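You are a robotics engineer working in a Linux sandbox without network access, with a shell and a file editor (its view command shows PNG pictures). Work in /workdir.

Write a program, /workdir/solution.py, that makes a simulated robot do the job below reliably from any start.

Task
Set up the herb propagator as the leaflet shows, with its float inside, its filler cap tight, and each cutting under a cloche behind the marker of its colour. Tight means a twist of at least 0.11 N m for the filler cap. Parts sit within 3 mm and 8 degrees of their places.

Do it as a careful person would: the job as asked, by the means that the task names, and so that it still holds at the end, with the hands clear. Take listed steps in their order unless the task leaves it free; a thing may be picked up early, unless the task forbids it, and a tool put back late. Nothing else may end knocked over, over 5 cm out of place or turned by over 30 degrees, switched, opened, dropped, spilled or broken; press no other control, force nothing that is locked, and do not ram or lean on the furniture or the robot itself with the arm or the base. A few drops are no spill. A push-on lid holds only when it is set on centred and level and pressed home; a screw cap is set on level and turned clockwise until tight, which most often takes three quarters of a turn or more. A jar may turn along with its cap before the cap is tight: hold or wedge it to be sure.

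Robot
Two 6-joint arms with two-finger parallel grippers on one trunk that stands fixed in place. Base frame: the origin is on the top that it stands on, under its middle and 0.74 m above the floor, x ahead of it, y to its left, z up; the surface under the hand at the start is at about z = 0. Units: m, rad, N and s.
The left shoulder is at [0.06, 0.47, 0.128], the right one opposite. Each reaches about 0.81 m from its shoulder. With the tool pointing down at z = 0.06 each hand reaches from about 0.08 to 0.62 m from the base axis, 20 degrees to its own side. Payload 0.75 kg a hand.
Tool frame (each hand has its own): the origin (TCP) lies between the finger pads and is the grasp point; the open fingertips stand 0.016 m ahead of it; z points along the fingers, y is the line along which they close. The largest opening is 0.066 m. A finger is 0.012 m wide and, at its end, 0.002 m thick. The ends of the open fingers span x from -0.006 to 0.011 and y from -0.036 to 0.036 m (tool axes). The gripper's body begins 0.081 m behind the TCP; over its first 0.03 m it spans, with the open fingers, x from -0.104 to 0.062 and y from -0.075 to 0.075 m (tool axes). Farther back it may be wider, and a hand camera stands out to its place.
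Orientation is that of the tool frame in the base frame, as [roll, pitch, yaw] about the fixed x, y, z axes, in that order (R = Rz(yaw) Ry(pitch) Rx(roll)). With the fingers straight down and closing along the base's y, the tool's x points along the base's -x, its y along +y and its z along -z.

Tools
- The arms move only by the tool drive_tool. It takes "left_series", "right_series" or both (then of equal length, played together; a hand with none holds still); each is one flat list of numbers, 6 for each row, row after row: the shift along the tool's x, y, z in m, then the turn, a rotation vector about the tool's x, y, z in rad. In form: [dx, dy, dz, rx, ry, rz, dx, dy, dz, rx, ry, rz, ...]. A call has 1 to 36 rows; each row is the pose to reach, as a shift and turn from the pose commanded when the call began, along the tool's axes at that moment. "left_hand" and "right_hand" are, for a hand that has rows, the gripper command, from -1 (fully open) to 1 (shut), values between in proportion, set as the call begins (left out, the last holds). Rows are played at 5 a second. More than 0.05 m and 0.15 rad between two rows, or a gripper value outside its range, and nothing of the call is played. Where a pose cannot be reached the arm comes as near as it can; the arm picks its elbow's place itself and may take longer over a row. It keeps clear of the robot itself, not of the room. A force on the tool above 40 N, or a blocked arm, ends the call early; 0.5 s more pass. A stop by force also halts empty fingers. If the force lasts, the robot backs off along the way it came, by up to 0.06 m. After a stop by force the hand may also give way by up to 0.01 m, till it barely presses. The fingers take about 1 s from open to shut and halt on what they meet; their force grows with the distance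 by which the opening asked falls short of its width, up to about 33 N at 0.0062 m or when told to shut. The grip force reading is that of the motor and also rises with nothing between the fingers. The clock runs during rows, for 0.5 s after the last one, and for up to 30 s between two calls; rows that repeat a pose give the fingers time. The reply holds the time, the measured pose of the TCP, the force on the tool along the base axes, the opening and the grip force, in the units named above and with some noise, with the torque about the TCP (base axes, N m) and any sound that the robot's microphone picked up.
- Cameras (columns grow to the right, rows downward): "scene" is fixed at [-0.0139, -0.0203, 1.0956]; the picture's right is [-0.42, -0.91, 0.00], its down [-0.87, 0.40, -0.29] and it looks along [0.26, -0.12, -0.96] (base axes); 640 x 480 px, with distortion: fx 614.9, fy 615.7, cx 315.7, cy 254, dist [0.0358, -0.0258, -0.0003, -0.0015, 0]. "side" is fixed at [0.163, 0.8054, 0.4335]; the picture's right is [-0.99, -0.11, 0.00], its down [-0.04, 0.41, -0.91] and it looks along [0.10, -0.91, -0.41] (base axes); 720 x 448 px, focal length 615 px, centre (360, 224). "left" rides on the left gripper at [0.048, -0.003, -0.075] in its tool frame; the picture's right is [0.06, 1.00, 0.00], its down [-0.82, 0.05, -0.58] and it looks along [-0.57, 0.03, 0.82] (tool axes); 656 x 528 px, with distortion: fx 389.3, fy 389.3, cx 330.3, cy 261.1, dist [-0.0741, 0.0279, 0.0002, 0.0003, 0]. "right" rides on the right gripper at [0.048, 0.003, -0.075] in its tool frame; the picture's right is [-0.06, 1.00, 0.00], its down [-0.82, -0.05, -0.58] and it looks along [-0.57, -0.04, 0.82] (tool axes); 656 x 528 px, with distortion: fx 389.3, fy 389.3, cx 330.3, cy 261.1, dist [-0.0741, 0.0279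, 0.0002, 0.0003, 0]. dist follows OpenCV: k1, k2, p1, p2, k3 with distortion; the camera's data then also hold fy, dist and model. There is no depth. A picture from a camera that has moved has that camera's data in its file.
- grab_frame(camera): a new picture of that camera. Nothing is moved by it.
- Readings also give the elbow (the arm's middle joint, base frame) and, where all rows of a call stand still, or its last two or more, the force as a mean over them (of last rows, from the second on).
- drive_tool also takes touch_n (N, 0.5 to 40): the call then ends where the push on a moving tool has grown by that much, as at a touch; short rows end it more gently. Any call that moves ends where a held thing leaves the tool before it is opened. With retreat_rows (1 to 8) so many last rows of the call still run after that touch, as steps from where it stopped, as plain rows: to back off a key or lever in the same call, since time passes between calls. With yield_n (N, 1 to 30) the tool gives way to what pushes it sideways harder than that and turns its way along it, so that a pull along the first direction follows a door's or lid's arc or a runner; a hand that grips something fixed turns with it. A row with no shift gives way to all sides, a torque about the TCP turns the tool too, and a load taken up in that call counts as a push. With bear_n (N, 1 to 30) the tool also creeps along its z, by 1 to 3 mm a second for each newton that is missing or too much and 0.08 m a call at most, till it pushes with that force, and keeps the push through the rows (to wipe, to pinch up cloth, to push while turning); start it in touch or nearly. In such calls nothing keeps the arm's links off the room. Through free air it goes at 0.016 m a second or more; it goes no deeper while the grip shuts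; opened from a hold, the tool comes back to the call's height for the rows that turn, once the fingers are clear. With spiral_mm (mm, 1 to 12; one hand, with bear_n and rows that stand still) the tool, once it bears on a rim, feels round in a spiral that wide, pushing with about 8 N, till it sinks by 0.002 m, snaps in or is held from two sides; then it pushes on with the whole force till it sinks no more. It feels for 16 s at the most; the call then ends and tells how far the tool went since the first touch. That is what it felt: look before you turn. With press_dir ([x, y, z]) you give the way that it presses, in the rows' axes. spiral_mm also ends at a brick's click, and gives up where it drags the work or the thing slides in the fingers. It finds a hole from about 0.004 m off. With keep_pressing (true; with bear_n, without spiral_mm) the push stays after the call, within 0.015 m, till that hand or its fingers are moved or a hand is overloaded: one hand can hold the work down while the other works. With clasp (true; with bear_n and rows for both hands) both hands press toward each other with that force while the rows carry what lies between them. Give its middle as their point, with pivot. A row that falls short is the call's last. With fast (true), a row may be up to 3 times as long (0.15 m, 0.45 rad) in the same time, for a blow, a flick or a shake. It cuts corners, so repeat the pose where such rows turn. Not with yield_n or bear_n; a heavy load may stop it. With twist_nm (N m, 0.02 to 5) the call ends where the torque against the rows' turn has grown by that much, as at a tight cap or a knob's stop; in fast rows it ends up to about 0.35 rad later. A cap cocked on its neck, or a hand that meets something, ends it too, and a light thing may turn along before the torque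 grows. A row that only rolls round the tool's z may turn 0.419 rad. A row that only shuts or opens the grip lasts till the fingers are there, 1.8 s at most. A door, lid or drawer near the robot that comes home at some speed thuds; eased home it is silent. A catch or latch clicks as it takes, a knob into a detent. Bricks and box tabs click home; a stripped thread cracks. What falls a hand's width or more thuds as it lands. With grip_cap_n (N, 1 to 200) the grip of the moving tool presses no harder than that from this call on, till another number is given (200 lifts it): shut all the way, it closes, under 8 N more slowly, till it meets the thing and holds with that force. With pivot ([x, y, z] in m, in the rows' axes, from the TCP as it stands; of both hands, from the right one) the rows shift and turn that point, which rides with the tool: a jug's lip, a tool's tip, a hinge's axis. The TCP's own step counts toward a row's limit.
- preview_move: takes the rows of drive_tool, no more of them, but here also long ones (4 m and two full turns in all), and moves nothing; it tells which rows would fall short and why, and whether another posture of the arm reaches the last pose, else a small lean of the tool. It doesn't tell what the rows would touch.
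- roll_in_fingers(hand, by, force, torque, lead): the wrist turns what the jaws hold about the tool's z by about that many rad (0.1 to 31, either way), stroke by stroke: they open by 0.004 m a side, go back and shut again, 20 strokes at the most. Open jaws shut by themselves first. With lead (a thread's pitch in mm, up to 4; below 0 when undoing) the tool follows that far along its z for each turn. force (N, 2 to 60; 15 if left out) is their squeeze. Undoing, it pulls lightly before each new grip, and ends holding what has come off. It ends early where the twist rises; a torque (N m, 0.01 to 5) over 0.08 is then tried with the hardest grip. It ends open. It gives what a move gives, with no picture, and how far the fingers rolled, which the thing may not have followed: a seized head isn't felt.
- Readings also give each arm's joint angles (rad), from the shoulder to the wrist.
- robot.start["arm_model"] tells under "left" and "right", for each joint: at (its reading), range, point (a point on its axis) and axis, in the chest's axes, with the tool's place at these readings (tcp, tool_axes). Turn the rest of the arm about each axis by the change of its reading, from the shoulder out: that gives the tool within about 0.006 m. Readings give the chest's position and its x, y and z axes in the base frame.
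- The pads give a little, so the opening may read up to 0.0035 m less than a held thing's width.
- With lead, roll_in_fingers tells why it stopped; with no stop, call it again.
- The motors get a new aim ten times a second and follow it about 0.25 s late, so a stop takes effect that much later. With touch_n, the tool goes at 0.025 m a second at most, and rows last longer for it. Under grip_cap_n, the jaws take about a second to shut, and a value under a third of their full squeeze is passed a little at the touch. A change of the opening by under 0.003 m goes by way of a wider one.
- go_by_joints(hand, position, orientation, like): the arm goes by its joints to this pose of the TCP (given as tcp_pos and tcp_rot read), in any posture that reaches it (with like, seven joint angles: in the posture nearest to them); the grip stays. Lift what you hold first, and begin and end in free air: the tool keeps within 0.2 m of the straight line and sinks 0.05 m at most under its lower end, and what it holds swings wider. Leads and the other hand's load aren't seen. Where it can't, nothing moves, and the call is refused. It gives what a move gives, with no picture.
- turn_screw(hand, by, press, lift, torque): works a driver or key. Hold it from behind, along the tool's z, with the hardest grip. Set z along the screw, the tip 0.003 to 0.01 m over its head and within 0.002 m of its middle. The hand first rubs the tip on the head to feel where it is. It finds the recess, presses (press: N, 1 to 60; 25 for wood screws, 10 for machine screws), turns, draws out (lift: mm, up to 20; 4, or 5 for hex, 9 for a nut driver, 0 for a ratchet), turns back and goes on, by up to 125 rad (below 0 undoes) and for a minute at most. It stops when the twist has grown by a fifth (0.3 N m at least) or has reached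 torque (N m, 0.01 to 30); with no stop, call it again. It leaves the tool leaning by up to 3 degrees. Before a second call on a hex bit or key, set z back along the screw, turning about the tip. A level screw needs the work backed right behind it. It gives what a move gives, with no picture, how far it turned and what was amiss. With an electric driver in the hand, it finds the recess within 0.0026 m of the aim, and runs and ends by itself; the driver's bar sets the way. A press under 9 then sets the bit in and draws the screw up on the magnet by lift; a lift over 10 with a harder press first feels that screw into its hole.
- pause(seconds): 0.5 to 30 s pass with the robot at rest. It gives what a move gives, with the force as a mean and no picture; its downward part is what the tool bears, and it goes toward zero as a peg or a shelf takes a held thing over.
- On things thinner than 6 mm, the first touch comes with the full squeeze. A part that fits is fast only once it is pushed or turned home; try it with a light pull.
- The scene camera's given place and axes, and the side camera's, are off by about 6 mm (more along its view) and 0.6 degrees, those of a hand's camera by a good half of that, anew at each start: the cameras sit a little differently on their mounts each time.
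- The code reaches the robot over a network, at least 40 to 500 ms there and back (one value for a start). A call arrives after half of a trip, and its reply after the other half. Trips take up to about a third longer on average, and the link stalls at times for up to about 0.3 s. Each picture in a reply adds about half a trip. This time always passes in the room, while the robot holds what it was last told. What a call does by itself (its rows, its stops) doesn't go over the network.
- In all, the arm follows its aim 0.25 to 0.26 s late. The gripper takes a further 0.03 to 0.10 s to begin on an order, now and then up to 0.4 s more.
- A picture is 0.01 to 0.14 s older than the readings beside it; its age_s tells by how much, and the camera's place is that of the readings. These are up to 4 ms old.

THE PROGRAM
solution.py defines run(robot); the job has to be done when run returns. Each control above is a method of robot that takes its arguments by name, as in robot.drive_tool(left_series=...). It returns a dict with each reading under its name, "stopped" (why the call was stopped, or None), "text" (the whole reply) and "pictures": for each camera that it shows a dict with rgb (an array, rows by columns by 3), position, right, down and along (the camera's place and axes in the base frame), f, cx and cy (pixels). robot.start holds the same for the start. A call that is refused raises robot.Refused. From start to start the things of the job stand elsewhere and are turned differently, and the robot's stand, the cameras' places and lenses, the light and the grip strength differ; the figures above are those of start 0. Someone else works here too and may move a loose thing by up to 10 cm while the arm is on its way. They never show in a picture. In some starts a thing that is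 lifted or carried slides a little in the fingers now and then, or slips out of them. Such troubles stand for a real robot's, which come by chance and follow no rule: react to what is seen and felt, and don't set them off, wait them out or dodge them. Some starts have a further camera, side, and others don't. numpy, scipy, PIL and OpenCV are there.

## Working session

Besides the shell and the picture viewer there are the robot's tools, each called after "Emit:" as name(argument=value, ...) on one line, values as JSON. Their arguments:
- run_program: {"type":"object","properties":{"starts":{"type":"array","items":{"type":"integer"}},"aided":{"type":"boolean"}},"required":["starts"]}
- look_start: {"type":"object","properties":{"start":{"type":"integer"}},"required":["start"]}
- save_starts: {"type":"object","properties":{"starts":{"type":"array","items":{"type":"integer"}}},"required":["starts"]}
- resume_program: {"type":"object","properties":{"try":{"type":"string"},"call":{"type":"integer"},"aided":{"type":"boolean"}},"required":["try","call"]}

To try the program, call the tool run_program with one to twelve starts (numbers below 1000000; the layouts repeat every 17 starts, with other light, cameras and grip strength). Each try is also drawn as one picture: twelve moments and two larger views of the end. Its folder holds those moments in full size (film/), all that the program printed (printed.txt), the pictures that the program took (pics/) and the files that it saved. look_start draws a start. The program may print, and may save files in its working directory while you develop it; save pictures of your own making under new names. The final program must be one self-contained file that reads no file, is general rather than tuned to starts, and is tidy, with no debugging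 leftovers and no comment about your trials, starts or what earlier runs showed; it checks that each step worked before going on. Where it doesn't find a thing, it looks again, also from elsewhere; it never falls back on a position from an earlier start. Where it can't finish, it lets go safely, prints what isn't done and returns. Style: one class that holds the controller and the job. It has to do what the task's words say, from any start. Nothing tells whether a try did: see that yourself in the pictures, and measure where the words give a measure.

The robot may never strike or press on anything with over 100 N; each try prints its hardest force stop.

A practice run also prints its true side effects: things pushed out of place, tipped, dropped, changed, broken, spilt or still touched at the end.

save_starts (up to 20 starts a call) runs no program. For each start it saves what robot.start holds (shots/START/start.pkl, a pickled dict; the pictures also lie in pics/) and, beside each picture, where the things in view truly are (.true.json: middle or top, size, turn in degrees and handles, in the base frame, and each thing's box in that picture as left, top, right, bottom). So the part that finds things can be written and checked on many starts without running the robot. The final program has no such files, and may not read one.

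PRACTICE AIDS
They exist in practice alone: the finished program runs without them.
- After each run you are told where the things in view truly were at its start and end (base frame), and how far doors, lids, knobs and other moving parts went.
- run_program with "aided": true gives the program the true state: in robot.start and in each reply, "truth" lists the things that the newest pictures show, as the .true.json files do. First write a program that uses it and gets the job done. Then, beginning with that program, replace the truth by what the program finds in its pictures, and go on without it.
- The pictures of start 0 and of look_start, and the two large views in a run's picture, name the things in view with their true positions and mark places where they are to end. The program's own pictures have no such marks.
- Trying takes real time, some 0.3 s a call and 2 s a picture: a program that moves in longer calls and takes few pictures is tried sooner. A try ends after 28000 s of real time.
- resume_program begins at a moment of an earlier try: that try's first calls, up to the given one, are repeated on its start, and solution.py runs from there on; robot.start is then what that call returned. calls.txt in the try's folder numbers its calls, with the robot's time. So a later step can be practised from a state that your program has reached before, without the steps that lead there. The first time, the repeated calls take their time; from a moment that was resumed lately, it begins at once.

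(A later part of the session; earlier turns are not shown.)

View /workdir/tmp/m.png

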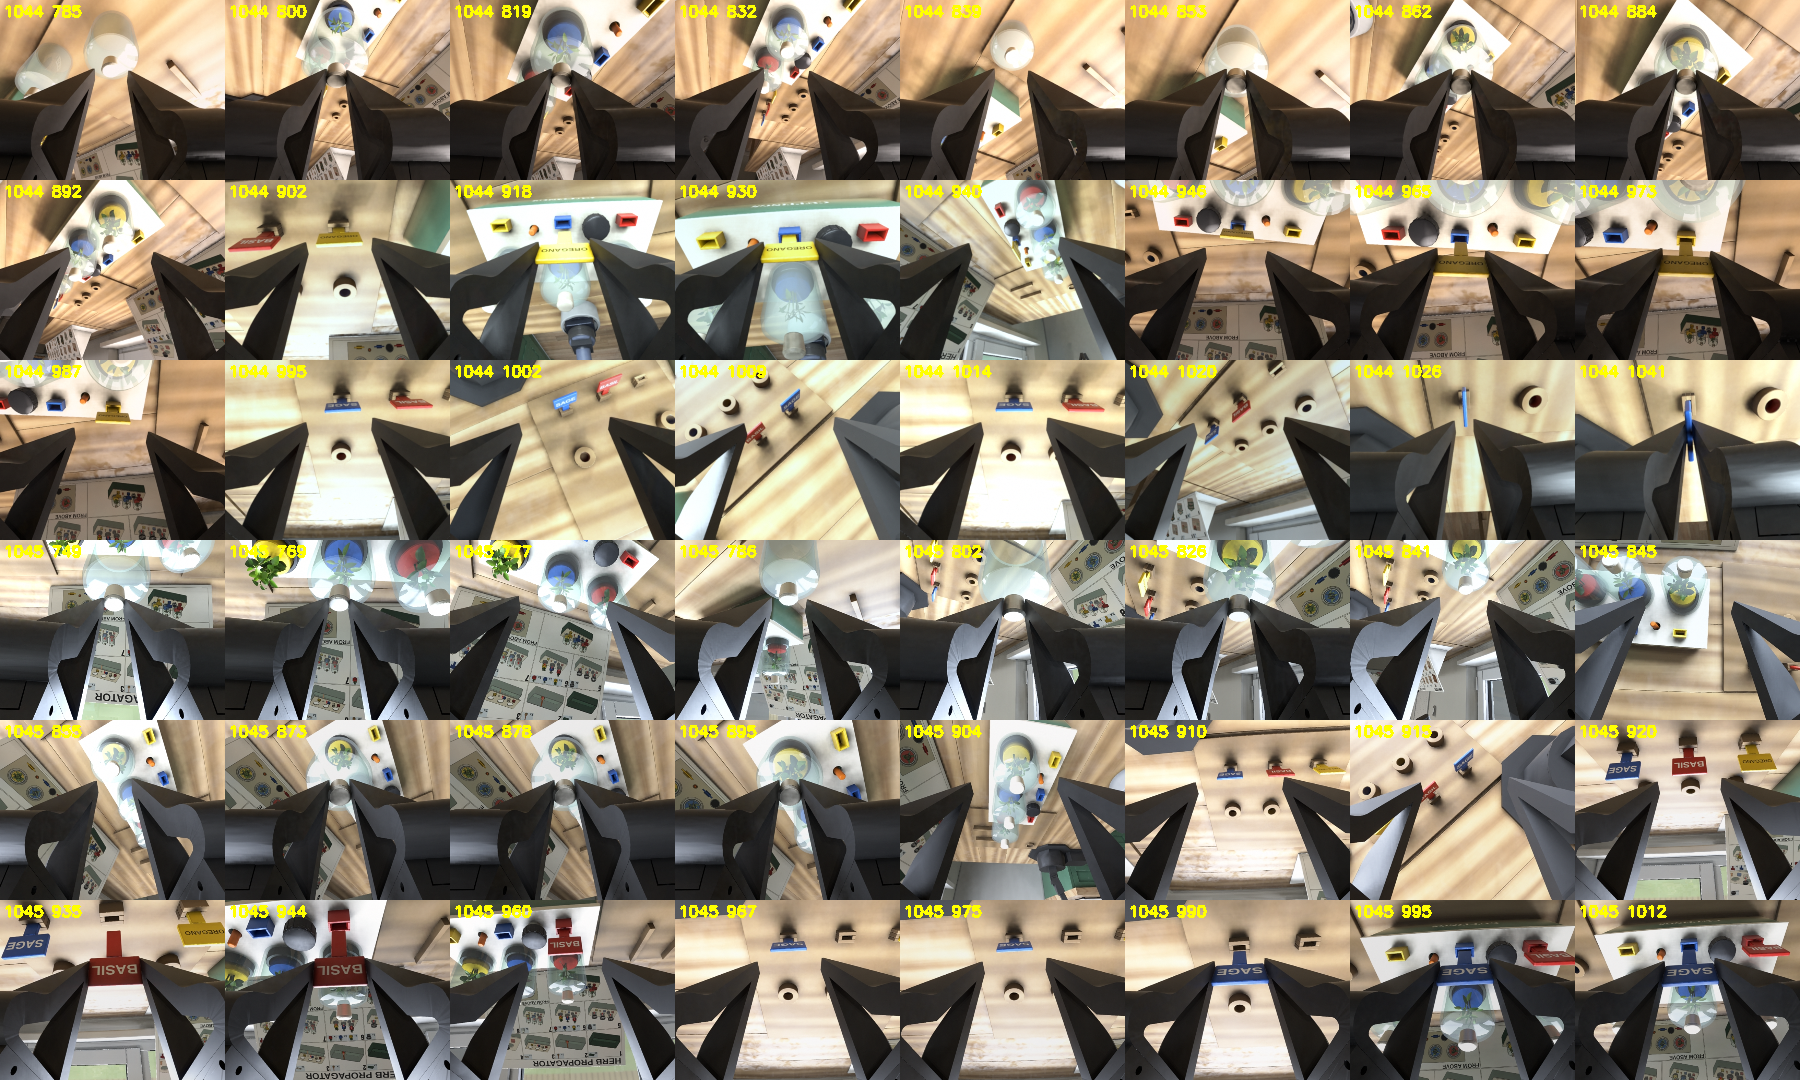

